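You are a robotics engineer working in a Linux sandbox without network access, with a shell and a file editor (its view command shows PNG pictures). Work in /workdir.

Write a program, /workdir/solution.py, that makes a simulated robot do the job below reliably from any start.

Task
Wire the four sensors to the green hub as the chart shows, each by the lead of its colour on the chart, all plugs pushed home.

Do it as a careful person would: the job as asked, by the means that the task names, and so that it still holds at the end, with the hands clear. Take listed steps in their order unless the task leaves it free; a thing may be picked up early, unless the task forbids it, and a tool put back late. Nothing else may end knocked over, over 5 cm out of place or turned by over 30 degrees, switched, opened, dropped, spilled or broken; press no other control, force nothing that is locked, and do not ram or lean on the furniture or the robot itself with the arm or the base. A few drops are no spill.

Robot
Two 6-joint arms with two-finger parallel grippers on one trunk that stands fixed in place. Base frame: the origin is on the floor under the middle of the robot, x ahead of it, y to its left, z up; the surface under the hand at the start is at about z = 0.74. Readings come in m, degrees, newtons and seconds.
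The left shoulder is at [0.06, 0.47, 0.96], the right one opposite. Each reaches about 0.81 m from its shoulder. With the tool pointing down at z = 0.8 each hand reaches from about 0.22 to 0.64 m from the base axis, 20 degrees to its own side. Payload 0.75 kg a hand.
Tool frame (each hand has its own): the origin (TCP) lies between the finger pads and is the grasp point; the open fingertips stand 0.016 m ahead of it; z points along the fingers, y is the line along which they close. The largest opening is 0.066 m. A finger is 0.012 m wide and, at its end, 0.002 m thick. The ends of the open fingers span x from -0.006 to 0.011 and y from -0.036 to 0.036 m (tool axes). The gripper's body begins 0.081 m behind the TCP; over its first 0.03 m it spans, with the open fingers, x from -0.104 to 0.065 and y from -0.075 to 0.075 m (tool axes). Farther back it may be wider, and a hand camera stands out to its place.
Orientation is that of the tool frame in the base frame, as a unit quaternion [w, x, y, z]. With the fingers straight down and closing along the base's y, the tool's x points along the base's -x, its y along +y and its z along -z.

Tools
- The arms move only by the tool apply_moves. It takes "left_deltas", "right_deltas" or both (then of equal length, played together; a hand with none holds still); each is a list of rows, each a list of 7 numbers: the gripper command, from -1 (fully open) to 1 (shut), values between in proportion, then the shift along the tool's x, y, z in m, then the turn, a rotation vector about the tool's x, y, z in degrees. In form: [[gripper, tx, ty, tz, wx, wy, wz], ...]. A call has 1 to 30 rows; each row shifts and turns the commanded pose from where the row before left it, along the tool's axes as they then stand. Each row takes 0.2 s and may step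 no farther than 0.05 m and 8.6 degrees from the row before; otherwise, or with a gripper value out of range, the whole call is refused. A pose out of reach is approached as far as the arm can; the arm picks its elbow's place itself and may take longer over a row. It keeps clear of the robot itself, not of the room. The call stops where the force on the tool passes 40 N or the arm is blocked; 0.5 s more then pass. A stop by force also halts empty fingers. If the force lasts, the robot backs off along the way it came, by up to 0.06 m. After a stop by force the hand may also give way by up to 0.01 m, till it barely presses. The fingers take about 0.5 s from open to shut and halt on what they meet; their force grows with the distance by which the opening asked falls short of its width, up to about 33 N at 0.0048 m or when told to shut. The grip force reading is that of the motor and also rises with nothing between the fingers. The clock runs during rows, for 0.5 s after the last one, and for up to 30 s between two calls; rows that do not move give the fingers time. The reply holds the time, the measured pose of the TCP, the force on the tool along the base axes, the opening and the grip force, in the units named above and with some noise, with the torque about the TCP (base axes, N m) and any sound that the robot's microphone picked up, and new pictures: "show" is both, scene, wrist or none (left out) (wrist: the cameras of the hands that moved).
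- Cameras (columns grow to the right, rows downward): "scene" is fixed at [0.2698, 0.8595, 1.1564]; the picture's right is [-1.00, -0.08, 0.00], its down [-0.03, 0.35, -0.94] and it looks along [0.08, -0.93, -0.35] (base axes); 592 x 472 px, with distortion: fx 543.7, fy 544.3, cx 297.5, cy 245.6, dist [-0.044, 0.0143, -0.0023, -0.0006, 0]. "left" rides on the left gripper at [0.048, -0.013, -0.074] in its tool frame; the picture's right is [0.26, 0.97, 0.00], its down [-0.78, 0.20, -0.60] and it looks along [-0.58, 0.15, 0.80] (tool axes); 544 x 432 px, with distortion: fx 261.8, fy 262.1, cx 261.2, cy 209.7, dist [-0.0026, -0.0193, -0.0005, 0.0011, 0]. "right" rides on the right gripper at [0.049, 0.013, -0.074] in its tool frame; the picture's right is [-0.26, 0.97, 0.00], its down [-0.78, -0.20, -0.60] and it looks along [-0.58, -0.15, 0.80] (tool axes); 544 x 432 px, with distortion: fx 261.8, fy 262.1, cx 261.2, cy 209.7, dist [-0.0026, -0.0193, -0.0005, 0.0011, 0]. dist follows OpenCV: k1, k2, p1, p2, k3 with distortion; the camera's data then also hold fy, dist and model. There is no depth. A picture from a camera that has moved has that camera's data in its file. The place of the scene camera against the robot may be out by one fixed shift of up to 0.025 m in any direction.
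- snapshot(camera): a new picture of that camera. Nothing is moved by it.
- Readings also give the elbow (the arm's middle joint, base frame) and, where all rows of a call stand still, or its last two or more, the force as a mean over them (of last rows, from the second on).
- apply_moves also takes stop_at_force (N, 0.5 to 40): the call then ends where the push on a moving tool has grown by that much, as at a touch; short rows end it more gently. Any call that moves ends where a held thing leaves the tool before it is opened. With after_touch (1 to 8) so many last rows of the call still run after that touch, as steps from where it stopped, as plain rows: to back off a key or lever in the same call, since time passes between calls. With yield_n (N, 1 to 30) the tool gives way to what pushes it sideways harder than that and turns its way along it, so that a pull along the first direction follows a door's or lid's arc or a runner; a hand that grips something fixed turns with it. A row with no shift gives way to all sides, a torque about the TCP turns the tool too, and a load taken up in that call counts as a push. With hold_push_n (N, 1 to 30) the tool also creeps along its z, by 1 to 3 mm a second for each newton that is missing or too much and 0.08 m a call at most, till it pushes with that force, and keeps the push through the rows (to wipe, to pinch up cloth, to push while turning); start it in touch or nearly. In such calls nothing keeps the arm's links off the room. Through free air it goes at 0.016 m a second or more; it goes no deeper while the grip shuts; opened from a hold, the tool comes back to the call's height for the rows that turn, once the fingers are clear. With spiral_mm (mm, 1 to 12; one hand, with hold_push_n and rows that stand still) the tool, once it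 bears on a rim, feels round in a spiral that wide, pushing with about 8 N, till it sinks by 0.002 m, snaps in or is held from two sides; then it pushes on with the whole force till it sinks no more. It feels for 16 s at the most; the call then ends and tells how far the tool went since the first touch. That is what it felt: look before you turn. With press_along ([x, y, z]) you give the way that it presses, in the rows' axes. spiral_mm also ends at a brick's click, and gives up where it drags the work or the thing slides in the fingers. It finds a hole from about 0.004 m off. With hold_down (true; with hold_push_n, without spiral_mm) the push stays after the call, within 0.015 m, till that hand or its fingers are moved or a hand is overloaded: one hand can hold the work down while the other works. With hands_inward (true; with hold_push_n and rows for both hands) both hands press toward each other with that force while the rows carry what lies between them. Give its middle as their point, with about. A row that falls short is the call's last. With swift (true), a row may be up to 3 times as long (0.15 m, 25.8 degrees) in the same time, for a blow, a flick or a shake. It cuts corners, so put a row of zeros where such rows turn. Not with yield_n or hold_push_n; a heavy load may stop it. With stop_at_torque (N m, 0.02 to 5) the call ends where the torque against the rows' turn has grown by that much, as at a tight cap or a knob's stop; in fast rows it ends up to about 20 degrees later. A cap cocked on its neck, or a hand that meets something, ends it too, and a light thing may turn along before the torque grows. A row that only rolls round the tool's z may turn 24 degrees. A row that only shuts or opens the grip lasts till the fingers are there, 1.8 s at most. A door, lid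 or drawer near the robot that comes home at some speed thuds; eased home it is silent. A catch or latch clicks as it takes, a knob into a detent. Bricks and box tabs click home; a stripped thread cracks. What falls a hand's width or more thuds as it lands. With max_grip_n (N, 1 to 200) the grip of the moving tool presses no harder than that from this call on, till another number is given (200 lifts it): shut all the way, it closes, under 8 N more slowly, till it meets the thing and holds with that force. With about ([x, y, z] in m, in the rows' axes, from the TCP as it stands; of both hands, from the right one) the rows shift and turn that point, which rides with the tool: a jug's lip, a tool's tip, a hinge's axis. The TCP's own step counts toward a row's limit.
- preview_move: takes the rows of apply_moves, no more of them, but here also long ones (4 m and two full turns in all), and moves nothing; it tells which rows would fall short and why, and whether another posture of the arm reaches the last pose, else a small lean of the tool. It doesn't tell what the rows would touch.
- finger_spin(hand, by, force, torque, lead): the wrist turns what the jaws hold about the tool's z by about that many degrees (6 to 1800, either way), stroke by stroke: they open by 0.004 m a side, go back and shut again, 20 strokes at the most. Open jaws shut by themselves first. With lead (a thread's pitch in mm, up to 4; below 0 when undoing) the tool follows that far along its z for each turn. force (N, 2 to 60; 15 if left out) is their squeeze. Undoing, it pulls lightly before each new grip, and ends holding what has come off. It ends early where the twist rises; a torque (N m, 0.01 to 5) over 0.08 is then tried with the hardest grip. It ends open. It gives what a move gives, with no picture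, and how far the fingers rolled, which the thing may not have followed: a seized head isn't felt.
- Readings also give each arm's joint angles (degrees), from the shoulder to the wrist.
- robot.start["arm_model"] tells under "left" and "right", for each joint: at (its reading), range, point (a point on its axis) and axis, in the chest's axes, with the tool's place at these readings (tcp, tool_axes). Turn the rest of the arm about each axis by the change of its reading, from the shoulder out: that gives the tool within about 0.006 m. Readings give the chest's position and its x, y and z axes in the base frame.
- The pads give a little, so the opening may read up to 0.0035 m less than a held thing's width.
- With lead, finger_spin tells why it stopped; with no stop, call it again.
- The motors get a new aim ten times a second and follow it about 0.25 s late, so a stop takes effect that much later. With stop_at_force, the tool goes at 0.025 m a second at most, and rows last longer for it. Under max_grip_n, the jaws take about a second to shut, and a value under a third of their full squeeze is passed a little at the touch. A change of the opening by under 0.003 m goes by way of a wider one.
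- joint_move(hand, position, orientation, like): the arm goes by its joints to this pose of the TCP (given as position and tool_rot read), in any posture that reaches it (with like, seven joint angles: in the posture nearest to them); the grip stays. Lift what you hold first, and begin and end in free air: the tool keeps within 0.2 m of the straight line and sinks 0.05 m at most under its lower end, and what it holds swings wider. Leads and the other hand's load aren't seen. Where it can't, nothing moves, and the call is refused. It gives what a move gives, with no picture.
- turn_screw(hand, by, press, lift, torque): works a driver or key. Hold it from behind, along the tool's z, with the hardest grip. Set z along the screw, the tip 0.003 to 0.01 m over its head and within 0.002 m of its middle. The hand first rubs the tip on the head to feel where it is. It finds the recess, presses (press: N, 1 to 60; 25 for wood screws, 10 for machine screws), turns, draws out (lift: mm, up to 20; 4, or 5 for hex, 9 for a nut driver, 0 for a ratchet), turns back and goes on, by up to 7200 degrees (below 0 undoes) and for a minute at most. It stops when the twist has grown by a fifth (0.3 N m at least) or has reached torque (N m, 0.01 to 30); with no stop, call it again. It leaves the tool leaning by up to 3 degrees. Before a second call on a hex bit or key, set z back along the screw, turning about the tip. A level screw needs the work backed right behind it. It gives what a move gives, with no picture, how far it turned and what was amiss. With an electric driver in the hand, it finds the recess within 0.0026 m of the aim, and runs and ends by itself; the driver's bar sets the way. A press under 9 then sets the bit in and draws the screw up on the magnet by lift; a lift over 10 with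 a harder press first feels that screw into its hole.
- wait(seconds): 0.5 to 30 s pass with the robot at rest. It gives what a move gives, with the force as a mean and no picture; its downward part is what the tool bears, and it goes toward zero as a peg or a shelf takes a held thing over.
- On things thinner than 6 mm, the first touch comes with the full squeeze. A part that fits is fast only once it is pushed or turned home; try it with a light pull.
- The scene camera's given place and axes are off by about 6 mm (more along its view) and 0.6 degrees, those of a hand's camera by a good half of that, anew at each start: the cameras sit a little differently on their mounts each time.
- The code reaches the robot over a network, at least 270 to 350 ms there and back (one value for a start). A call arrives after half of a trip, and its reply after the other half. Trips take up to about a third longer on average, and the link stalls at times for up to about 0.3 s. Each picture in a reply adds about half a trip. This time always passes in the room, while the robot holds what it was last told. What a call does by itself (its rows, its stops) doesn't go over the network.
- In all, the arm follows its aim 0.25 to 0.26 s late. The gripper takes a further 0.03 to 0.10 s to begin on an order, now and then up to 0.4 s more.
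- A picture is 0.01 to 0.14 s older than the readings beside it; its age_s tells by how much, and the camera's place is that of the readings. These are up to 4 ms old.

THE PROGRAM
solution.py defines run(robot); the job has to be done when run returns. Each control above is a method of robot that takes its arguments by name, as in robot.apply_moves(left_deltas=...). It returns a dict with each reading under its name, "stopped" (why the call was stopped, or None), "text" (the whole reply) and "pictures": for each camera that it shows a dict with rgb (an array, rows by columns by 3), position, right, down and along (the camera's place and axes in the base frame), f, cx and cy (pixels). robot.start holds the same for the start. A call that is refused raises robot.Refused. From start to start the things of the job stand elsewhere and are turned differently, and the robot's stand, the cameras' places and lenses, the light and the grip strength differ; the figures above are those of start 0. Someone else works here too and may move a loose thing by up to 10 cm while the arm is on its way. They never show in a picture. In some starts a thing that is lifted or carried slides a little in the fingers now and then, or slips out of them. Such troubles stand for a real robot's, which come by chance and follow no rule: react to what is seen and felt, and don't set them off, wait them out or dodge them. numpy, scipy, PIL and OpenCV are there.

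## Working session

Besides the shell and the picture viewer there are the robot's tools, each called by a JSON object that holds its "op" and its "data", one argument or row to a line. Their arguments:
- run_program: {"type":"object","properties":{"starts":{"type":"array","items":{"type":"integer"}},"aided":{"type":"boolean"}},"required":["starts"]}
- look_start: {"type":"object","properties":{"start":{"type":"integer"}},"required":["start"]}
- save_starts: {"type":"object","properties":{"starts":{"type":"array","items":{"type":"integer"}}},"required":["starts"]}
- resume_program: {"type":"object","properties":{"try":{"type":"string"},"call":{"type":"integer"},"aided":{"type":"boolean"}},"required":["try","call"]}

Start 0 reads:
time: 0.0
left_position: [0.2958, 0.1957, 1.1111]
left_tool_rot: [-0.003, 0.0, 1.0, 0.004]
left_wrist_force: [1.2, -0.2, 1.1]
left_ft_torque: [0.0, -0.02, 0.01]
left_grip_width: 0.0661
left_grasp_force: 0.2
left_joint angles: [49.3, 1.7, 0.0, 78.1, 0.0, 100.8, 49.2]
left_elbow: [0.1051, 0.4177, 1.2551]
right_position: [0.3428, -0.0854, 0.9803]
right_tool_rot: [-0.003, 0.0, 1.0, -0.005]
right_wrist_force: [0.1, 0.7, 0.9]
right_ft_torque: [-0.03, -0.01, 0.02]
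right_grip_width: 0.0659
right_grasp_force: 0.0
right_joint angles: [53.7, 25.1, 0.0, 70.0, 0.0, 85.7, 53.6]
right_elbow: [0.1684, -0.3234, 1.2069]
chest position: [0.0, -0.0, 0.9599]
chest axes: [[1.0, 0.0, 0.0], [0.0, 1.0, 0.0], [0.0, 0.0, 1.0]]
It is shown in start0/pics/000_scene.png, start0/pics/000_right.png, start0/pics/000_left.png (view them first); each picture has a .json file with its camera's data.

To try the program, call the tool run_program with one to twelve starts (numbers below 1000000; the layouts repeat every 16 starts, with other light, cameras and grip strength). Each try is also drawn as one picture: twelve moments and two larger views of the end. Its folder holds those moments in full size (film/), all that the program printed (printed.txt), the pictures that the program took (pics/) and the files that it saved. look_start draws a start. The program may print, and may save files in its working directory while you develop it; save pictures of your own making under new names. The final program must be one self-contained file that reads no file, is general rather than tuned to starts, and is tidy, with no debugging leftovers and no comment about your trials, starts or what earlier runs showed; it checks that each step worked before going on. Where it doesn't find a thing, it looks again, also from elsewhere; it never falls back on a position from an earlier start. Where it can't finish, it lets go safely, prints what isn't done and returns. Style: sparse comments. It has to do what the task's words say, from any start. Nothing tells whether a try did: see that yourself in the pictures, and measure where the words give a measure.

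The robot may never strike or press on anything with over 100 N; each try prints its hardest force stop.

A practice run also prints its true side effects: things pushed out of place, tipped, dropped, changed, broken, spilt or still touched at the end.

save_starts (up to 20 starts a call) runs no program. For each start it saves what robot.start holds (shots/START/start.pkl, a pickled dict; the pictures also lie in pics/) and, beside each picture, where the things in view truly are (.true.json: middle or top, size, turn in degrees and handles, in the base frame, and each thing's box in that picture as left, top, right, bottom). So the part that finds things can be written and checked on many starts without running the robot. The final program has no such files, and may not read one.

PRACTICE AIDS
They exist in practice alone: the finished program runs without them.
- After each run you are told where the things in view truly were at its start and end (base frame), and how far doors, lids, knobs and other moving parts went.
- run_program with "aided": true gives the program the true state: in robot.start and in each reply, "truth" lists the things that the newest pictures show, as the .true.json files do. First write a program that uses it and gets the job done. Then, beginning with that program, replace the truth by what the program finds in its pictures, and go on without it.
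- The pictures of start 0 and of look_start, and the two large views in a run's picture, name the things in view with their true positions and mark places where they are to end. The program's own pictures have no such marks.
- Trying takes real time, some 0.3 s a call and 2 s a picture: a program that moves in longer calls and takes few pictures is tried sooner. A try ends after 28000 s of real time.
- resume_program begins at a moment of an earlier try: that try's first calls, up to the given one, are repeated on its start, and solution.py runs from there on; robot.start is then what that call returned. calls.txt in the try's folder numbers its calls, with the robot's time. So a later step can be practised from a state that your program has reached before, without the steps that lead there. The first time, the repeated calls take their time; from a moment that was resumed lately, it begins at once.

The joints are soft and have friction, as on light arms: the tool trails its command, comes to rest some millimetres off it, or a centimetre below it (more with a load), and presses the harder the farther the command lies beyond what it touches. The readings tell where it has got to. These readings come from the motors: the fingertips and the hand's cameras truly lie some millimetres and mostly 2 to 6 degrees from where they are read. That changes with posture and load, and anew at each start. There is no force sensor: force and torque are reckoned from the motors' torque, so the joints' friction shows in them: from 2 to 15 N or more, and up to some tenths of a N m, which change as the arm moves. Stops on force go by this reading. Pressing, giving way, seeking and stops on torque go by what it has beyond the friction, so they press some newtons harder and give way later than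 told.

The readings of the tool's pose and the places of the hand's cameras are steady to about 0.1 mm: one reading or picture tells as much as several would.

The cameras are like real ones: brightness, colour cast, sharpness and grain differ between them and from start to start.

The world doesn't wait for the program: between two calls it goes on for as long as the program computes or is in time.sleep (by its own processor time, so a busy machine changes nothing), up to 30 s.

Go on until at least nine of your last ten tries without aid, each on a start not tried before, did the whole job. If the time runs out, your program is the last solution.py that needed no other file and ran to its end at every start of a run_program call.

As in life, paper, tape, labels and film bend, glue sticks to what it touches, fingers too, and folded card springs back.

```bash
cd /workdir; ls -laR . | head -50; cat start0/pics/*.json; nproc; free -g; python3 -c "import cv2, scipy, numpy; print(cv2.__version__, scipy.__version__, numpy.__version__)"
```

```text
.:
total 16
drwxr-xr-x  4 agent agent 4096 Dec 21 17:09 .
drwxr-xr-x 22 root  root  4096 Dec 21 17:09 ..
drwxr-xr-x  2 agent agent 4096 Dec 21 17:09 pics
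drwxr-xr-x  3 agent agent 4096 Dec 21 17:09 start0

./pics:
total 8
drwxr-xr-x 2 agent agent 4096 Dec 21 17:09 .
drwxr-xr-x 4 agent agent 4096 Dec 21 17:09 ..

./start0:
total 12
drwxr-xr-x 3 agent agent 4096 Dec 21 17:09 .
drwxr-xr-x 4 agent agent 4096 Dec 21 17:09 ..
drwxr-xr-x 2 agent agent 4096 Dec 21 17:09 pics

./start0/pics:
total 996
drwxr-xr-x 2 agent agent   4096 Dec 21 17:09 .
drwxr-xr-x 3 agent agent   4096 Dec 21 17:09 ..
-rw-r--r-- 1 agent agent    276 Jan  1  1970 000_left.json
-rw-r--r-- 1 agent agent 320209 Jan  1  1970 000_left.png
-rw-r--r-- 1 agent agent    280 Jan  1  1970 000_right.json
-rw-r--r-- 1 agent agent 302593 Jan  1  1970 000_right.png
-rw-r--r-- 1 agent agent    278 Jan  1  1970 000_scene.json
-rw-r--r-- 1 agent agent 368751 Jan  1  1970 000_scene.png
{"position": [0.2477, 0.1829, 1.185], "right": [-0.2547, 0.967, 0.0099], "down": [0.7789, 0.1991, 0.5947], "along": [0.5731, 0.1592, -0.8039], "f": 261.8, "cx": 261.2, "cy": 209.7, "fy": 262.1, "dist": [-0.0026, -0.0193, -0.0005, 0.0011, 0], "model": "radial", "age_s": 0.048}{"position": [0.2945, -0.0709, 1.0536], "right": [0.2558, 0.9667, -0.012], "down": [0.7791, -0.1988, 0.5947], "along": [0.5725, -0.1614, -0.8039], "f": 261.8, "cx": 261.2, "cy": 209.7, "fy": 262.1, "dist": [-0.0026, -0.0193, -0.0005, 0.0011, 0], "model": "radial", "age_s": 0.027}{"position": [0.2698, 0.8595, 1.1564], "right": [-0.9965, -0.0836, 0.0], "down": [-0.0291, 0.3466, -0.9376], "along": [0.0784, -0.9343, -0.3478], "f": 543.7, "cx": 297.5, "cy": 245.6, "fy": 544.3, "dist": [-0.044, 0.0143, -0.0023, -0.0006, 0], "model": "radial", "age_s": 0.073}2
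               total        used        free      shared  buff/cache   available
Mem:               3           0           3           0           0           3
Swap:              0           0           0
4.12.0 1.16.1 2.3.5
```

View /workdir/start0/pics/000_scene.png

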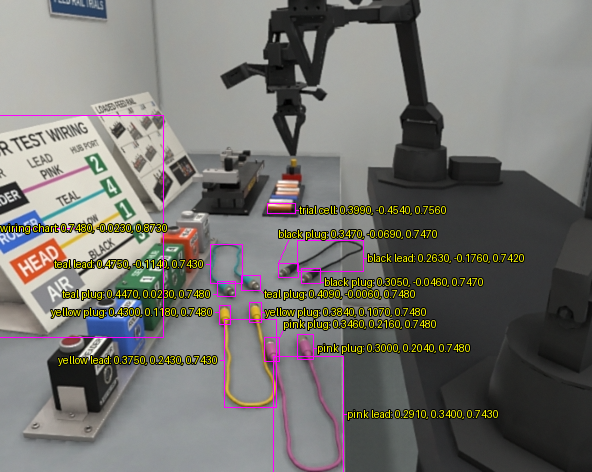

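View /workdir/start0/pics/000_right.png

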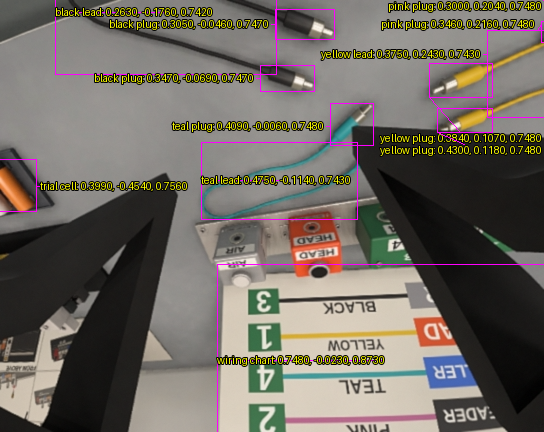

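View /workdir/start0/pics/000_left.png

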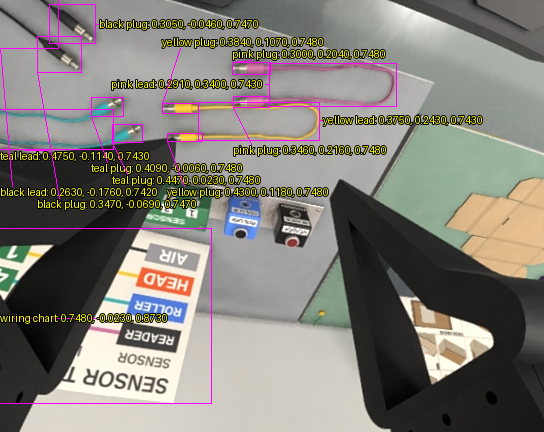

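{"op": "save_starts", "data": {
  "starts": [0,1,2,3,4,5,6,7,8,9,10,11,12,13,14,15]
}}

```text
shots/0: start.pkl, pics/000_scene.true.json, pics/000_right.true.json, pics/000_left.true.json
shots/1: start.pkl, pics/000_scene.true.json, pics/000_right.true.json, pics/000_left.true.json
shots/2: start.pkl, pics/000_scene.true.json, pics/000_right.true.json, pics/000_left.true.json
shots/3: start.pkl, pics/000_scene.true.json, pics/000_right.true.json, pics/000_left.true.json
shots/4: start.pkl, pics/000_scene.true.json, pics/000_right.true.json, pics/000_left.true.json
shots/5: start.pkl, pics/000_scene.true.json, pics/000_right.true.json, pics/000_left.true.json
shots/6: start.pkl, pics/000_scene.true.json, pics/000_right.true.json, pics/000_left.true.json
shots/7: start.pkl, pics/000_scene.true.json, pics/000_right.true.json, pics/000_left.true.json
shots/8: start.pkl, pics/000_scene.true.json, pics/000_right.true.json, pics/000_left.true.json
shots/9: start.pkl, pics/000_scene.true.json, pics/000_right.true.json, pics/000_left.true.json
shots/10: start.pkl, pics/000_scene.true.json, pics/000_right.true.json, pics/000_left.true.json
shots/11: start.pkl, pics/000_scene.true.json, pics/000_right.true.json, pics/000_left.true.json
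shots/12: start.pkl, pics/000_scene.true.json, pics/000_right.true.json, pics/000_left.true.json
shots/13: start.pkl, pics/000_scene.true.json, pics/000_right.true.json, pics/000_left.true.json
shots/14: start.pkl, pics/000_scene.true.json, pics/000_right.true.json, pics/000_left.true.json
shots/15: start.pkl, pics/000_scene.true.json, pics/000_right.true.json, pics/000_left.true.json
```

```bash
cd /workdir; ls -R shots/0; cat shots/0/pics/000_scene.true.json; echo; cat shots/0/pics/000_right.true.json; echo; python3 -c "
import pickle
s=pickle.load(open('shots/0/start.pkl','rb'))
for k,v in s.items():
    if k=='pictures':
        for c,p in v.items(): print(c,{a:(b if a!='rgb' else b.shape) for a,b in p.items()})
    else: print(k,':',v)
"
```

```text
shots/0:
pics
start.pkl

shots/0/pics:
000_left.json
000_left.png
000_left.true.json
000_right.json
000_right.png
000_right.true.json
000_scene.json
000_scene.png
000_scene.true.json
{"time_s": 0.0, "things": [{"name": "pink lead", "centre": [0.291, 0.34, 0.743], "corners": [[0.254, 0.421, 0.742], [0.294, 0.231, 0.748], [0.339, 0.242, 0.748], [0.29, 0.432, 0.742]], "top_z": 0.748, "box": [273, 356, 343, 472]}, {"name": "pink plug", "centre": [0.3, 0.204, 0.748], "size": [0.015, 0.015, 0.057], "yaw": -167.0, "tilt": 90, "foot_top_z": [0.74, 0.755], "box": [297, 334, 313, 359]}, {"name": "pink plug", "centre": [0.346, 0.216, 0.748], "size": [0.015, 0.015, 0.057], "yaw": 26.0, "tilt": 90, "foot_top_z": [0.74, 0.755], "box": [264, 337, 279, 361]}, {"name": "teal lead", "centre": [0.475, -0.114, 0.743], "corners": [[0.426, -0.028, 0.748], [0.477, -0.207, 0.742], [0.508, -0.201, 0.742], [0.464, 0.001, 0.748]], "top_z": 0.748, "box": [210, 244, 242, 283]}, {"name": "teal plug", "centre": [0.409, -0.006, 0.748], "size": [0.015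, 0.015, 0.057], "yaw": -143.0, "tilt": 90, "foot_top_z": [0.74, 0.755], "box": [241, 275, 260, 290]}, {"name": "teal plug", "centre": [0.447, 0.023, 0.748], "size": [0.015, 0.015, 0.057], "yaw": 38.0, "tilt": 90, "foot_top_z": [0.74, 0.755], "box": [217, 281, 235, 296]}, {"name": "yellow lead", "centre": [0.375, 0.243, 0.743], "corners": [[0.336, 0.325, 0.742], [0.377, 0.133, 0.748], [0.424, 0.145, 0.748], [0.372, 0.332, 0.742]], "top_z": 0.748, "box": [224, 319, 276, 407]}, {"name": "yellow plug", "centre": [0.384, 0.107, 0.748], "size": [0.015, 0.015, 0.057], "yaw": 16.0, "tilt": 90, "foot_top_z": [0.74, 0.755], "box": [249, 302, 261, 322]}, {"name": "yellow plug", "centre": [0.43, 0.118, 0.748], "size": [0.015, 0.015, 0.057], "yaw": 15.0, "tilt": 90, "foot_top_z": [0.74, 0.755], "box": [219, 305, 230, 324]}, {"name": "black lead", "centre": [0.263, -0.176, 0.742], "corners": [[0.203, -0.246, 0.733], [0.238, -0.261, 0.741], [0.334, -0.093, 0.747], [0.292, -0.07, 0.747]], "top_z": 0.747, "box": [297, 240, 363, 271]}, {"name": "black plug", "centre": [0.305, -0.046, 0.747], "size": [0.015, 0.015, 0.057], "yaw": -28.0, "tilt": 90, "foot_top_z": [0.739, 0.756], "box": [301, 268, 320, 283]}, {"name": "black plug", "centre": [0.347, -0.069, 0.747], "size": [0.015, 0.015, 0.057], "yaw": -28.0, "tilt": 90, "foot_top_z": [0.739, 0.756], "box": [278, 263, 298, 277]}, {"name": "trial cell", "centre": [0.399, -0.454, 0.756], "size": [0.021, 0.021, 0.07], "yaw": -90.0, "tilt": 90, "foot_top_z": [0.745, 0.766], "box": [267, 203, 295, 213]}, {"name": "wiring chart", "centre": [0.748, -0.023, 0.873], "size": [0.42, 0.193, 0.265], "yaw": -96.0, "tilt": 0, "foot_top_z": [0.74, 1.005], "box": [-10, 115, 163, 337]}]}
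{"time_s": 0.0, "things": [{"name": "pink lead", "centre": [0.291, 0.34, 0.743], "corners": [[0.254, 0.421, 0.742], [0.294, 0.231, 0.748], [0.339, 0.242, 0.748], [0.29, 0.432, 0.742]], "top_z": 0.748}, {"name": "pink plug", "centre": [0.3, 0.204, 0.748], "size": [0.015, 0.015, 0.057], "yaw": -167.0, "tilt": 90, "foot_top_z": [0.74, 0.755], "box": [538, -20, 548, -9]}, {"name": "pink plug", "centre": [0.346, 0.216, 0.748], "size": [0.015, 0.015, 0.057], "yaw": 26.0, "tilt": 90, "foot_top_z": [0.74, 0.755], "box": [541, 21, 559, 42]}, {"name": "teal lead", "centre": [0.475, -0.114, 0.743], "corners": [[0.426, -0.028, 0.748], [0.477, -0.207, 0.742], [0.508, -0.201, 0.742], [0.464, 0.001, 0.748]], "top_z": 0.748, "box": [201, 142, 357, 219]}, {"name": "teal plug", "centre": [0.409, -0.006, 0.748], "size": [0.015, 0.015, 0.057], "yaw": -143.0, "tilt": 90, "foot_top_z": [0.74, 0.755], "box": [330, 103, 373, 145]}, {"name": "teal plug", "centre": [0.447, 0.023, 0.748], "size": [0.015, 0.015, 0.057], "yaw": 38.0, "tilt": 90, "foot_top_z": [0.74, 0.755]}, {"name": "yellow lead", "centre": [0.375, 0.243, 0.743], "corners": [[0.336, 0.325, 0.742], [0.377, 0.133, 0.748], [0.424, 0.145, 0.748], [0.372, 0.332, 0.742]], "top_z": 0.748, "box": [487, 30, 567, 117]}, {"name": "yellow plug", "centre": [0.384, 0.107, 0.748], "size": [0.015, 0.015, 0.057], "yaw": 16.0, "tilt": 90, "foot_top_z": [0.74, 0.755], "box": [429, 63, 492, 97]}, {"name": "yellow plug", "centre": [0.43, 0.118, 0.748], "size": [0.015, 0.015, 0.057], "yaw": 15.0, "tilt": 90, "foot_top_z": [0.74, 0.755], "box": [437, 108, 492, 132]}, {"name": "black lead", "centre": [0.263, -0.176, 0.742], "corners": [[0.203, -0.246, 0.733], [0.238, -0.261, 0.741], [0.334, -0.093, 0.747], [0.292, -0.07, 0.747]], "top_z": 0.747, "box": [55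, -44, 276, 74]}, {"name": "black plug", "centre": [0.305, -0.046, 0.747], "size": [0.015, 0.015, 0.057], "yaw": -28.0, "tilt": 90, "foot_top_z": [0.739, 0.756], "box": [275, 9, 334, 39]}, {"name": "black plug", "centre": [0.347, -0.069, 0.747], "size": [0.015, 0.015, 0.057], "yaw": -28.0, "tilt": 90, "foot_top_z": [0.739, 0.756], "box": [260, 65, 314, 91]}, {"name": "trial cell", "centre": [0.399, -0.454, 0.756], "size": [0.021, 0.021, 0.07], "yaw": -90.0, "tilt": 90, "foot_top_z": [0.745, 0.766], "box": [-16, 159, 36, 211]}, {"name": "wiring chart", "centre": [0.748, -0.023, 0.873], "size": [0.42, 0.193, 0.265], "yaw": -96.0, "tilt": 0, "foot_top_z": [0.74, 1.005], "box": [217, 264, 548, 462]}]}
stopped : None
text : time: 0.0
left_position: [0.2958, 0.1957, 1.1111]
left_tool_rot: [-0.003, 0.0, 1.0, 0.004]
left_wrist_force: [1.2, -0.2, 1.1]
left_ft_torque: [0.0, -0.02, 0.01]
left_grip_width: 0.0661
left_grasp_force: 0.2
left_joint angles: [49.3, 1.7, 0.0, 78.1, 0.0, 100.8, 49.2]
left_elbow: [0.1051, 0.4177, 1.2551]
right_position: [0.3428, -0.0854, 0.9803]
right_tool_rot: [-0.003, 0.0, 1.0, -0.005]
right_wrist_force: [0.1, 0.7, 0.9]
right_ft_torque: [-0.03, -0.01, 0.02]
right_grip_width: 0.0659
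right_grasp_force: 0.0
right_joint angles: [53.7, 25.1, 0.0, 70.0, 0.0, 85.7, 53.6]
right_elbow: [0.1684, -0.3234, 1.2069]
chest position: [0.0, -0.0, 0.9599]
chest axes: [[1.0, 0.0, 0.0], [0.0, 1.0, 0.0], [0.0, 0.0, 1.0]]
time : 0.0
left_position : [0.2958, 0.1957, 1.1111]
left_tool_rot : [-0.003, 0.0, 1.0, 0.004]
left_wrist_force : [1.2, -0.2, 1.1]
left_ft_torque : [0.0, -0.02, 0.01]
left_grip_width : 0.0661
left_grasp_force : 0.2
left_joint angles : [49.3, 1.7, 0.0, 78.1, 0.0, 100.8, 49.2]
left_elbow : [0.1051, 0.4177, 1.2551]
right_position : [0.3428, -0.0854, 0.9803]
right_tool_rot : [-0.003, 0.0, 1.0, -0.005]
right_wrist_force : [0.1, 0.7, 0.9]
right_ft_torque : [-0.03, -0.01, 0.02]
right_grip_width : 0.0659
right_grasp_force : 0.0
right_joint angles : [53.7, 25.1, 0.0, 70.0, 0.0, 85.7, 53.6]
right_elbow : [0.1684, -0.3234, 1.2069]
chest position : [0.0, -0.0, 0.9599]
chest axes : [[1.0, 0.0, 0.0], [0.0, 1.0, 0.0], [0.0, 0.0, 1.0]]
scene {'position': array([0.2698, 0.8595, 1.1564]), 'right': array([-0.9965, -0.0836,  0.    ]), 'down': array([-0.0291,  0.3466, -0.9376]), 'along': array([ 0.0784, -0.9343, -0.3478]), 'f': 543.7, 'cx': 297.5, 'cy': 245.6, 'fy': 544.3, 'dist': array([-0.044 ,  0.0143, -0.0023, -0.0006,  0.    ]), 'model': 'radial', 'age_s': 0.073, 'rgb': (472, 592, 3)}
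right {'position': array([ 0.2945, -0.0709,  1.0536]), 'right': array([ 0.2558,  0.9667, -0.012 ]), 'down': array([ 0.7791, -0.1988,  0.5947]), 'along': array([ 0.5725, -0.1614, -0.8039]), 'f': 261.8, 'cx': 261.2, 'cy': 209.7, 'fy': 262.1, 'dist': array([-0.0026, -0.0193, -0.0005,  0.0011,  0.    ]), 'model': 'radial', 'age_s': 0.027, 'rgb': (432, 544, 3)}
left {'position': array([0.2477, 0.1829, 1.185 ]), 'right': array([-0.2547,  0.967 ,  0.0099]), 'down': array([0.7789, 0.1991, 0.5947]), 'along': array([ 0.5731,  0.1592, -0.8039]), 'f': 261.8, 'cx': 261.2, 'cy': 209.7, 'fy': 262.1, 'dist': array([-0.0026, -0.0193, -0.0005,  0.0011,  0.    ]), 'model': 'radial', 'age_s': 0.048, 'rgb': (432, 544, 3)}
arm_model : {'left': {'at': [49.33, 1.73, 0.0, 78.14, -0.05, 100.77, 49.22], 'range': [[-175.0, 175.0], [-104.0, 70.0], [0.0, 0.0], [2.0, 178.0], [-175.0, 175.0], [-105.0, 126.0], [-175.0, 175.0]], 'point': [[0.06, 0.47, -0.048], [0.06, 0.47, 0.0], [0.06, 0.47, 0.0], [0.1047, 0.418, 0.2981], [0.233, 0.2687, 0.3332], [0.2972, 0.194, 0.3508], [0.2965, 0.1949, 0.2461]], 'axis': [[0.0, 0.0, -1.0], [0.7584, 0.6518, 0.0], [0.0, 0.0, 0.0], [0.7584, 0.6518, 0.0], [-0.6416, 0.7466, -0.1759], [0.7583, 0.6519, 0.0008], [0.0066, -0.0089, 0.9999]], 'slides': [False, False, False, False, False, False, False], 'tcp': [0.2959, 0.1958, 0.1511], 'tool_axes': [[-1.0, 0.0009, 0.0058], [0.0009, 1.0, 0.0089], [-0.0058, 0.0089, -0.9999]]}, 'right': {'at': [53.69, 25.06, 0.0, 70.01, -0.05, 85.66, 53.61], 'range': [[-175.0, 175.0], [-104.0, 70.0], [0.0, 0.0], [2.0, 178.0], [-175.0, 175.0], [-105.0, 126.0], [-175.0, 175.0]], 'point': [[0.06, -0.47, -0.0481], [0.06, -0.47, 0.0], [0.06, -0.47, 0.0], [0.1672, -0.3241, 0.2465], [0.2851, -0.1636, 0.2288], [0.3441, -0.0833, 0.22], [0.3434, -0.0844, 0.1152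]], 'axis': [[0.0, 0.0, 1.0], [-0.8059, 0.5921, 0.0], [0.0, 0.0, 0.0], [-0.8059, 0.5921, 0.0], [0.5898, 0.8027, -0.0885], [-0.8059, 0.592, -0.0008], [-0.007, -0.0109, -0.9999]], 'slides': [False, False, False, False, False, False, False], 'tcp': [0.3428, -0.0855, 0.0202], 'tool_axes': [[-1.0, -0.0007, 0.0062], [-0.0008, 0.9999, -0.0109], [-0.0062, -0.0109, -0.9999]]}}
```

```bash
cd /workdir; mkdir -p dev out; cat > dev/montage.py <<'E'
import sys, cv2, numpy as np
def montage(files, cols, out, scale=1.0, labels=None):
    ims=[cv2.imread(f) if isinstance(f,str) else f for f in files]
    ims=[cv2.resize(i,None,fx=scale,fy=scale,interpolation=cv2.INTER_CUBIC if scale>1 else cv2.INTER_AREA) if scale!=1 else i.copy() for i in ims]
    h=max(i.shape[0] for i in ims); w=max(i.shape[1] for i in ims)
    rows=(len(ims)+cols-1)//cols
    M=np.zeros((rows*h,cols*w,3),np.uint8)
    for k,i in enumerate(ims):
        lab=labels[k] if labels else (files[k][-32:] if isinstance(files[k],str) else str(k))
        cv2.putText(i,lab,(3,14),0,0.45,(0,0,0),3);cv2.putText(i,lab,(3,14),0,0.45,(0,255,255),1)
        M[(k//cols)*h:(k//cols)*h+i.shape[0],(k%cols)*w:(k%cols)*w+i.shape[1]]=i
    cv2.imwrite(out,M)
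if __name__=='__main__':
    montage(sys.argv[4:],int(sys.argv[2]),sys.argv[1],float(sys.argv[3]))
E
python3 dev/montage.py out/a.png 3 1 shots/{0,1,2,3,4,5}/pics/000_scene.png
python3 dev/montage.py out/b.png 3 1 shots/{6,7,8,9,10,11}/pics/000_scene.png
python3 dev/montage.py out/c.png 2 1 shots/{12,13,14,15}/pics/000_scene.png
```

```text
(no output)
```

View /workdir/out/a.png

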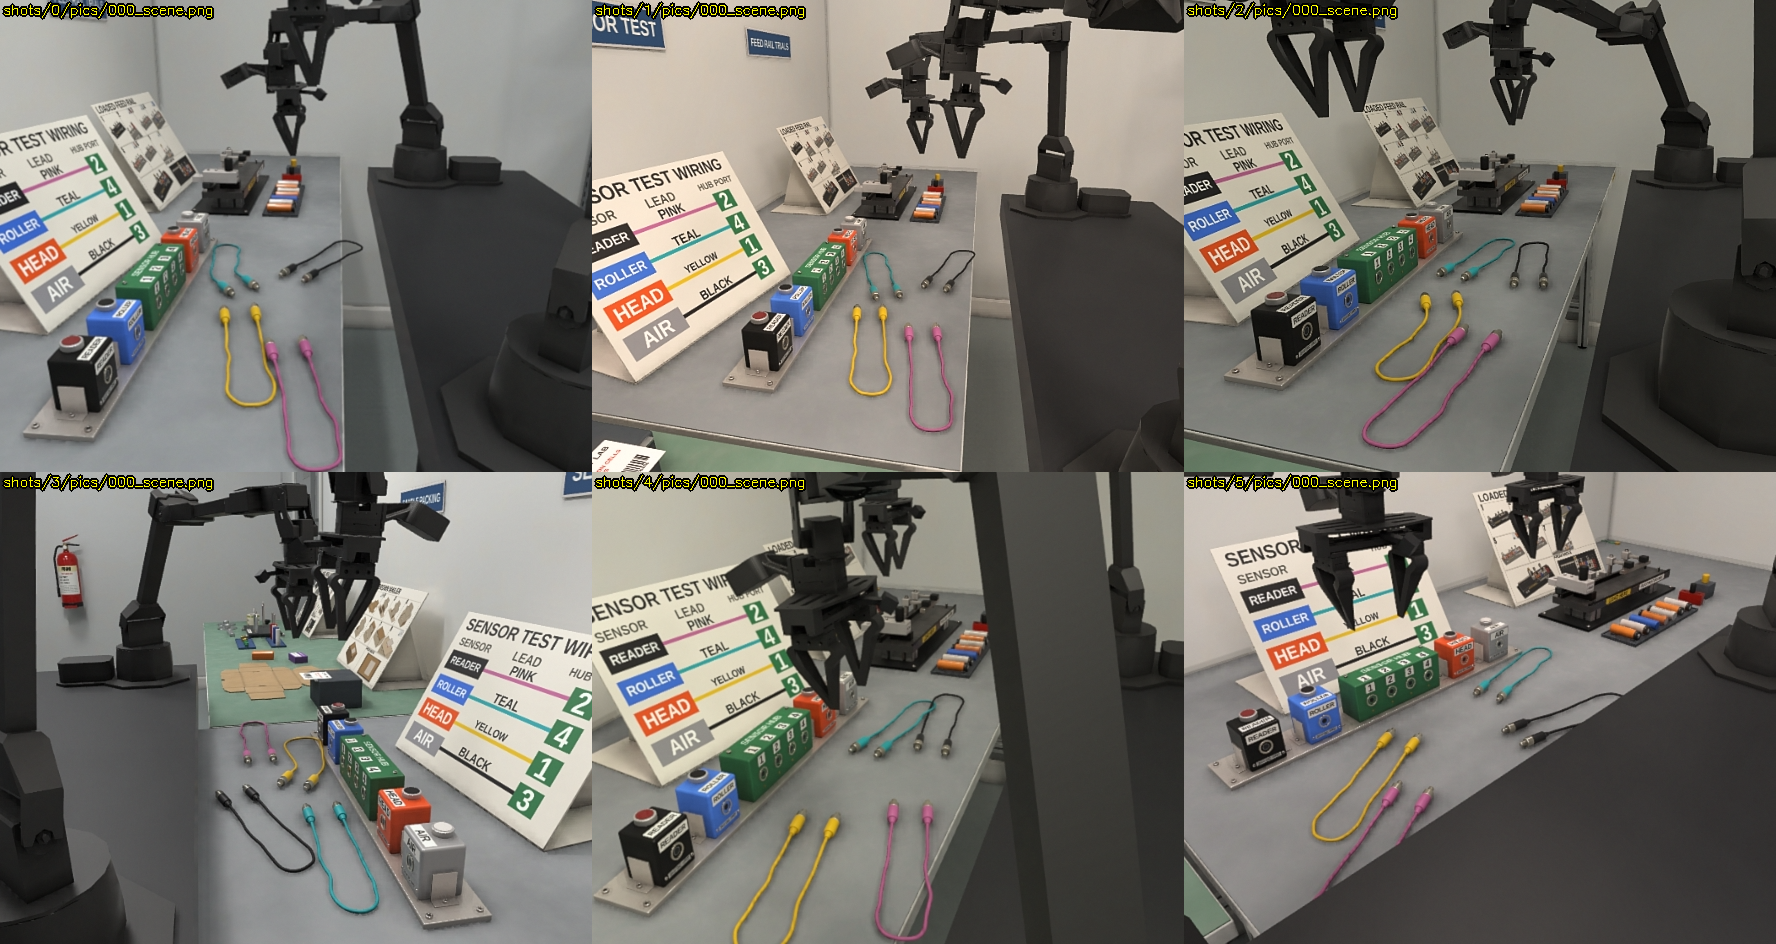

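View /workdir/out/b.png

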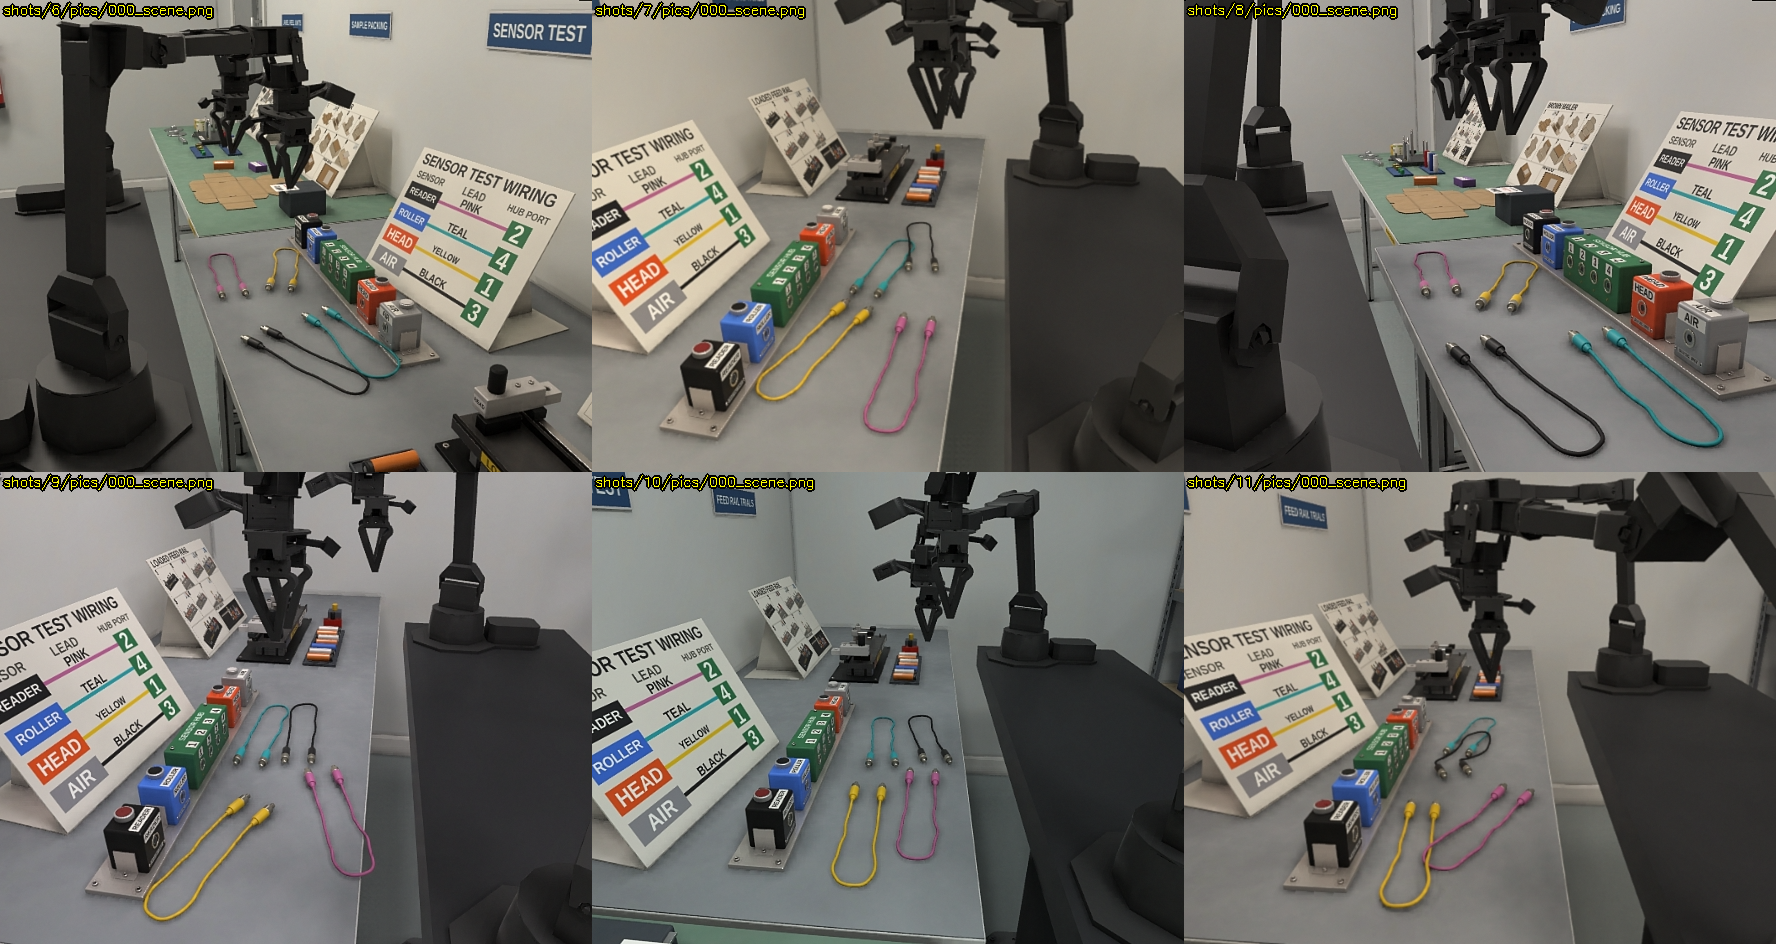

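View /workdir/out/c.png

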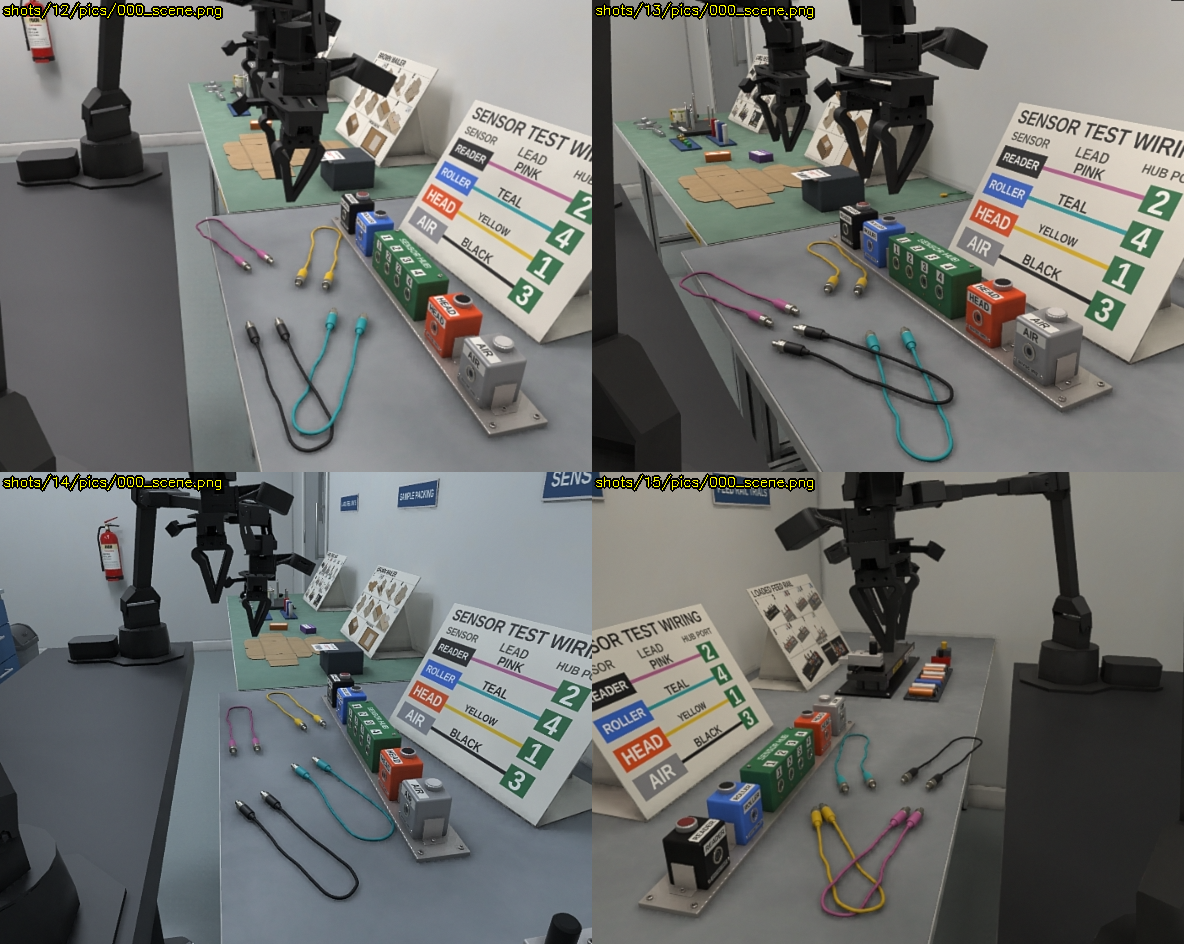

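```bash
cd /workdir; python3 - <<'E'
import json,pickle,numpy as np
for s in range(16):
    t=json.load(open(f'shots/{s}/pics/000_scene.true.json'))['things']
    st=pickle.load(open(f'shots/{s}/start.pkl','rb'))
    print(s,'L',st['left_position'],st['left_tool_rot'],'R',st['right_position'],st['right_tool_rot'],st['chest position'], st['arm_model']['left']['point'][1])
    for c in ('scene','left','right'):
        p=st['pictures'][c]; print('    ',c,p['rgb'].shape,p['f'],p['cx'],p['cy'],p['position'],p['dist'][:2])
    print('   ', ' '.join(f"{x['name'][:1]}{x['centre']}" for x in t if 'plug' in x['name']))
    print('   ', [(x['name'],x['centre'],x.get('yaw')) for x in t if 'plug' not in x['name'] and 'lead' not in x['name']])
E
python3 dev/montage.py out/a.png 3 1 shots/{1,2,3,4,5,6}/pics/000_left.png shots/{1,2,3}/pics/000_right.png
```

```text
0 L [0.2958, 0.1957, 1.1111] [-0.003, 0.0, 1.0, 0.004] R [0.3428, -0.0854, 0.9803] [-0.003, 0.0, 1.0, -0.005] [0.0, -0.0, 0.9599] [0.06, 0.47, 0.0]
     scene (472, 592, 3) 543.7 297.5 245.6 [0.2698 0.8595 1.1564] [-0.044   0.0143]
     left (432, 544, 3) 261.8 261.2 209.7 [0.2477 0.1829 1.185 ] [-0.0026 -0.0193]
     right (432, 544, 3) 261.8 261.2 209.7 [ 0.2945 -0.0709  1.0536] [-0.0026 -0.0193]
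    p[0.3, 0.204, 0.748] p[0.346, 0.216, 0.748] t[0.409, -0.006, 0.748] t[0.447, 0.023, 0.748] y[0.384, 0.107, 0.748] y[0.43, 0.118, 0.748] b[0.305, -0.046, 0.747] b[0.347, -0.069, 0.747]
    [('trial cell', [0.399, -0.454, 0.756], -90.0), ('wiring chart', [0.748, -0.023, 0.873], -96.0)]
1 L [0.2811, 0.072, 1.0693] [-0.003, 0.0, 1.0, 0.006] R [0.3772, -0.2471, 1.0212] [-0.004, -0.001, 1.0, -0.004] [0.0002, -0.0001, 0.9599] [0.06, 0.47, 0.0]
     scene (472, 592, 3) 463.9 297.5 245.6 [0.2681 0.7676 1.1827] [-0.044   0.0143]
     left (432, 544, 3) 261.8 261.2 209.7 [0.2329 0.0579 1.1433] [-0.0026 -0.0193]
     right (432, 544, 3) 261.8 261.2 209.7 [ 0.3296 -0.2346  1.0951] [-0.0026 -0.0193]
    p[0.303, 0.062, 0.748] p[0.35, 0.071, 0.748] t[0.396, -0.083, 0.748] t[0.44, -0.066, 0.748] y[0.408, 0.011, 0.748] y[0.455, 0.022, 0.748] b[0.295, -0.128, 0.748] b[0.342, -0.139, 0.748]
    [('trial cell', [0.399, -0.604, 0.756], -90.0)]
2 L [0.4338, 0.3773, 1.0544] [-0.005, 0.001, 1.0, 0.001] R [0.3527, -0.0316, 1.0173] [-0.004, -0.002, 1.0, -0.006] [0.0, -0.0001, 0.9601] [0.06, 0.47, 0.0]
     scene (472, 592, 3) 552.5 297.5 245.6 [0.1512 0.8687 1.0892] [-0.044   0.0143]
     left (432, 544, 3) 261.8 261.2 209.7 [0.3858 0.3637 1.1287] [-0.0026 -0.0193]
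     right (432, 544, 3) 261.8 261.2 209.7 [ 0.3048 -0.0185  1.0911] [-0.0026 -0.0193]
    p[0.318, 0.245, 0.748] p[0.366, 0.24, 0.748] t[0.42, 0.015, 0.748] t[0.468, 0.006, 0.748] y[0.406, 0.125, 0.748] y[0.45, 0.146, 0.748] b[0.293, 0.013, 0.748] b[0.34, 0.023, 0.748]
    [('label feeder', [0.62, 0.64, 0.777], -90.0)]
3 L [0.3475, 0.0677, 1.0079] [-0.004, 0.0, 1.0, 0.006] R [0.3638, -0.2067, 1.0481] [-0.004, 0.0, 1.0, -0.004] [0.0001, -0.0001, 0.96] [0.06, 0.47, 0.0]
     scene (472, 592, 3) 551.2 297.5 245.6 [ 0.201  -0.8353  1.152 ] [-0.044   0.0143]
     left (432, 544, 3) 261.8 261.2 209.7 [0.2994 0.0537 1.0819] [-0.0026 -0.0193]
     right (432, 544, 3) 261.8 261.2 209.7 [ 0.3164 -0.1936  1.1216] [-0.0026 -0.0193]
    p[0.268, 0.141, 0.748] p[0.317, 0.14, 0.748] t[0.34, -0.108, 0.748] t[0.388, -0.109, 0.748] y[0.325, 0.028, 0.748] y[0.366, 0.002, 0.748] b[0.215, -0.033, 0.748] b[0.261, -0.018, 0.748]
    [('wiring chart', [0.693, -0.045, 0.873], -81.0)]
4 L [0.34, 0.0972, 0.9801] [-0.004, 0.0, 1.0, 0.005] R [0.4372, -0.3044, 1.0329] [-0.005, 0.0, 1.0, -0.002] [-0.0002, 0.0, 0.9599] [0.06, 0.47, 0.0]
     scene (472, 592, 3) 587.8 297.5 245.6 [0.0905 0.63   1.2284] [-0.044   0.0143]
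     left (432, 544, 3) 261.8 261.2 209.7 [0.2925 0.084  1.0542] [-0.0026 -0.0193]
     right (432, 544, 3) 261.8 261.2 209.7 [ 0.3896 -0.2905  1.107 ] [-0.0026 -0.0193]
    p[0.284, -0.032, 0.747] p[0.33, -0.018, 0.747] t[0.409, -0.187, 0.747] t[0.454, -0.189, 0.748] y[0.395, 0.042, 0.748] y[0.442, 0.05, 0.748] b[0.311, -0.229, 0.747] b[0.361, -0.232, 0.747]
    [('wiring chart', [0.745, -0.188, 0.873], -99.0), ('sliding gripper head', [0.555, -0.618, 0.828], None), ('trial cell', [0.399, -0.604, 0.756], -90.0), ('trial cell', [0.399, -0.646, 0.756], -90.0)]
5 L [0.3409, 0.0968, 1.0117] [-0.004, -0.001, 1.0, 0.006] R [0.391, -0.2807, 1.0102] [-0.005, -0.001, 1.0, -0.003] [-0.0002, 0.0, 0.96] [0.06, 0.47, 0.0]
     scene (472, 592, 3) 547.4 297.5 245.6 [-0.1762  0.4415  1.2462] [-0.044   0.0143]
     left (432, 544, 3) 261.8 261.2 209.7 [0.293  0.0837 1.0855] [-0.0026 -0.0193]
     right (432, 544, 3) 261.8 261.2 209.7 [ 0.3429 -0.2665  1.084 ] [-0.0026 -0.0193]
    p[0.293, 0.088, 0.747] p[0.336, 0.11, 0.747] t[0.416, -0.213, 0.748] t[0.462, -0.2, 0.748] y[0.411, 0.008, 0.748] y[0.454, 0.029, 0.748] b[0.28, -0.133, 0.748] b[0.327, -0.143, 0.748]
    [('trial cell', [0.399, -0.604, 0.756], -90.0), ('sliding gripper head', [0.555, -0.618, 0.828], None), ('wiring chart', [0.745, -0.107, 0.873], -89.0), ('trial cell', [0.399, -0.646, 0.756], -90.0)]
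6 L [0.3373, 0.109, 1.0392] [-0.003, 0.001, 1.0, 0.005] R [0.3646, -0.2052, 1.0477] [-0.003, -0.001, 1.0, -0.004] [0.0001, 0.0, 0.9597] [0.06, 0.47, 0.0]
     scene (472, 592, 3) 614.2 297.5 245.6 [ 0.1189 -1.1214  1.3043] [-0.044   0.0143]
     left (432, 544, 3) 261.8 261.2 209.7 [0.2886 0.0953 1.113 ] [-0.0026 -0.0193]
     right (432, 544, 3) 261.8 261.2 209.7 [ 0.3158 -0.1925  1.1213] [-0.0026 -0.0193]
    p[0.291, 0.035, 0.748] p[0.339, 0.033, 0.748] t[0.431, -0.136, 0.748] t[0.476, -0.122, 0.748] y[0.398, 0.043, 0.748] y[0.441, 0.023, 0.748] b[0.306, -0.187, 0.748] b[0.348, -0.163, 0.748]
    [('wiring chart', [0.75, -0.114, 0.873], -82.0)]
7 L [0.292, 0.1998, 1.1046] [-0.004, 0.002, 1.0, 0.003] R [0.2869, -0.0421, 1.0675] [-0.002, 0.0, 1.0, -0.005] [-0.0, 0.0, 0.96] [0.06, 0.47, 0.0]
     scene (472, 592, 3) 497.2 297.5 245.6 [0.2185 0.8016 1.2354] [-0.044   0.0143]
     left (432, 544, 3) 261.8 261.2 209.7 [0.2446 0.1868 1.1786] [-0.0026 -0.0193]
     right (432, 544, 3) 261.8 261.2 209.7 [ 0.2391 -0.0276  1.1406] [-0.0026 -0.0193]
    p[0.293, 0.127, 0.748] p[0.341, 0.126, 0.748] t[0.397, 0.029, 0.748] t[0.444, 0.025, 0.748] y[0.408, 0.117, 0.748] y[0.454, 0.102, 0.748] b[0.313, -0.09, 0.748] b[0.365, -0.083, 0.748]
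    []
8 L [0.3655, 0.2035, 1.0177] [-0.005, 0.0, 1.0, 0.004] R [0.3323, -0.1221, 1.0239] [-0.003, 0.0, 1.0, -0.004] [-0.0001, -0.0, 0.96] [0.06, 0.47, 0.0]
     scene (472, 592, 3) 598.7 297.5 245.6 [ 0.1246 -0.7415  1.08  ] [-0.044   0.0143]
     left (432, 544, 3) 261.8 261.2 209.7 [0.3172 0.1896 1.092 ] [-0.0026 -0.0193]
     right (432, 544, 3) 261.8 261.2 209.7 [ 0.2844 -0.1096  1.0974] [-0.0026 -0.0193]
    p[0.291, 0.144, 0.748] p[0.339, 0.139, 0.748] t[0.435, -0.115, 0.748] t[0.483, -0.115, 0.748] y[0.363, 0.065, 0.748] y[0.404, 0.039, 0.748] b[0.281, -0.102, 0.748] b[0.328, -0.093, 0.748]
    []
9 L [0.3561, 0.2203, 1.0681] [-0.004, 0.001, 1.0, 0.004] R [0.2688, -0.1094, 1.0843] [-0.003, -0.001, 1.0, -0.005] [-0.0001, -0.0, 0.96] [0.06, 0.47, 0.0]
     scene (472, 592, 3) 500.8 297.5 245.6 [0.2448 0.7632 1.2494] [-0.044   0.0143]
     left (432, 544, 3) 261.8 261.2 209.7 [0.3078 0.2075 1.1423] [-0.0026 -0.0193]
     right (432, 544, 3) 261.8 261.2 209.7 [ 0.2202 -0.095   1.1579] [-0.0026 -0.0193]
    p[0.301, 0.048, 0.748] p[0.346, 0.064, 0.748] t[0.437, 0.014, 0.748] t[0.484, 0.014, 0.748] y[0.403, 0.175, 0.748] y[0.447, 0.156, 0.748] b[0.353, -0.009, 0.748] b[0.401, -0.004, 0.748]
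    []
10 L [0.3086, 0.1747, 1.0798] [-0.003, 0.0, 1.0, 0.004] R [0.3348, -0.1152, 0.9814] [-0.002, -0.001, 1.0, -0.004] [-0.0001, 0.0001, 0.96] [0.06, 0.47, 0.0]
     scene (472, 592, 3) 467.3 297.5 245.6 [0.3195 0.8575 1.2054] [-0.044   0.0143]
     left (432, 544, 3) 261.8 261.2 209.7 [0.2602 0.1617 1.1538] [-0.0026 -0.0193]
     right (432, 544, 3) 261.8 261.2 209.7 [ 0.2862 -0.1007  1.0546] [-0.0026 -0.0193]
    p[0.307, 0.088, 0.748] p[0.355, 0.087, 0.748] t[0.388, 0.023, 0.748] t[0.438, 0.029, 0.748] y[0.401, 0.15, 0.748] y[0.449, 0.152, 0.748] b[0.284, -0.001, 0.748] b[0.334, -0.001, 0.748]
    []
11 L [0.3536, 0.0159, 0.9792] [-0.004, 0.0, 1.0, 0.006] R [0.4172, -0.2999, 1.0403] [-0.005, -0.001, 1.0, -0.003] [-0.0001, 0.0, 0.9599] [0.06, 0.47, 0.0]
     scene (472, 592, 3) 494.1 297.5 245.6 [0.3062 0.6869 1.1384] [-0.044   0.0143]
     left (432, 544, 3) 261.8 261.2 209.7 [0.3052 0.0024 1.053 ] [-0.0026 -0.0193]
     right (432, 544, 3) 261.8 261.2 209.7 [ 0.369  -0.2864  1.1144] [-0.0026 -0.0193]
    p[0.295, -0.042, 0.748] p[0.34, -0.059, 0.747] t[0.404, -0.24, 0.748] t[0.451, -0.249, 0.748] y[0.438, 0.011, 0.747] y[0.478, 0.01, 0.747] b[0.407, -0.156, 0.748] b[0.451, -0.136, 0.748]
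    [('wiring chart', [0.767, -0.177, 0.873], -103.0), ('sliding gripper head', [0.555, -0.668, 0.828], None)]
12 L [0.3377, 0.1071, 1.0467] [-0.003, 0.001, 1.0, 0.004] R [0.324, -0.1428, 1.0108] [-0.003, -0.001, 1.0, -0.005] [0.0, 0.0002, 0.9599] [0.06, 0.47, 0.0]
     scene (472, 592, 3) 532.1 297.5 245.6 [ 0.1911 -0.7182  1.248 ] [-0.044   0.0143]
     left (432, 544, 3) 261.8 261.2 209.7 [0.29   0.0931 1.1207] [-0.0026 -0.0193]
     right (432, 544, 3) 261.8 261.2 209.7 [ 0.2765 -0.1301  1.0841] [-0.0026 -0.0193]
    p[0.294, 0.148, 0.747] p[0.339, 0.165, 0.747] t[0.403, -0.063, 0.748] t[0.443, -0.086, 0.747] y[0.387, 0.074, 0.748] y[0.43, 0.052, 0.748] b[0.278, -0.07, 0.748] b[0.322, -0.072, 0.748]
    []
13 L [0.3846, 0.1647, 0.9808] [-0.004, 0.001, 1.0, 0.005] R [0.3689, -0.1967, 1.002] [-0.005, -0.001, 1.0, -0.004] [-0.0001, -0.0002, 0.9599] [0.06, 0.47, 0.0]
     scene (472, 592, 3) 614.2 297.5 245.6 [ 0.0835 -0.7435  1.1612] [-0.044   0.0143]
     left (432, 544, 3) 261.8 261.2 209.7 [0.3364 0.1514 1.0545] [-0.0026 -0.0193]
     right (432, 544, 3) 261.8 261.2 209.7 [ 0.3206 -0.1826  1.0757] [-0.0026 -0.0193]
    p[0.291, 0.042, 0.747] p[0.336, 0.059, 0.747] t[0.4, -0.099, 0.748] t[0.445, -0.114, 0.748] y[0.427, 0.1, 0.748] y[0.465, 0.07, 0.748] b[0.3, -0.06, 0.748] b[0.34, -0.033, 0.748]
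    [('wiring chart', [0.753, -0.091, 0.873], -90.0), ('trial cell', [0.399, -0.554, 0.756], -90.0), ('address label', [0.572, 0.54, 0.815], -90.0)]
14 L [0.3379, 0.1055, 0.9798] [-0.004, 0.0, 1.0, 0.006] R [0.2692, -0.1086, 1.0835] [-0.003, -0.001, 1.0, -0.005] [-0.0001, 0.0001, 0.9601] [0.06, 0.47, 0.0]
     scene (472, 592, 3) 459.1 297.5 245.6 [ 0.2706 -0.79    1.1936] [-0.044   0.0143]
     left (432, 544, 3) 261.8 261.2 209.7 [0.2902 0.0926 1.0541] [-0.0026 -0.0193]
     right (432, 544, 3) 261.8 261.2 209.7 [ 0.2212 -0.094   1.1572] [-0.0026 -0.0193]
    p[0.276, 0.051, 0.748] p[0.324, 0.052, 0.748] t[0.396, -0.07, 0.748] t[0.44, -0.051, 0.748] y[0.431, 0.137, 0.748] y[0.477, 0.149, 0.748] b[0.289, -0.177, 0.748] b[0.332, -0.156, 0.748]
    []
15 L [0.3166, 0.1586, 1.054] [-0.003, 0.001, 1.0, 0.003] R [0.4167, -0.2229, 1.0031] [-0.004, -0.001, 1.0, -0.005] [0.0, 0.0001, 0.9599] [0.06, 0.47, 0.0]
     scene (472, 592, 3) 537.6 297.5 245.6 [0.1895 0.7382 1.1854] [-0.044   0.0143]
     left (432, 544, 3) 261.8 261.2 209.7 [0.2682 0.1453 1.1282] [-0.0026 -0.0193]
     right (432, 544, 3) 261.8 261.2 209.7 [ 0.3677 -0.2095  1.0767] [-0.0026 -0.0193]
    p[0.308, 0.045, 0.748] p[0.331, 0.046, 0.747] t[0.408, -0.062, 0.748] t[0.449, -0.038, 0.748] y[0.443, 0.061, 0.748] y[0.455, 0.076, 0.748] b[0.298, -0.083, 0.748] b[0.344, -0.097, 0.748]
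    [('sliding gripper head', [0.555, -0.568, 0.828], None), ('trial cell', [0.399, -0.554, 0.756], -90.0), ('wiring chart', [0.791, -0.072, 0.873], -92.0)]
```

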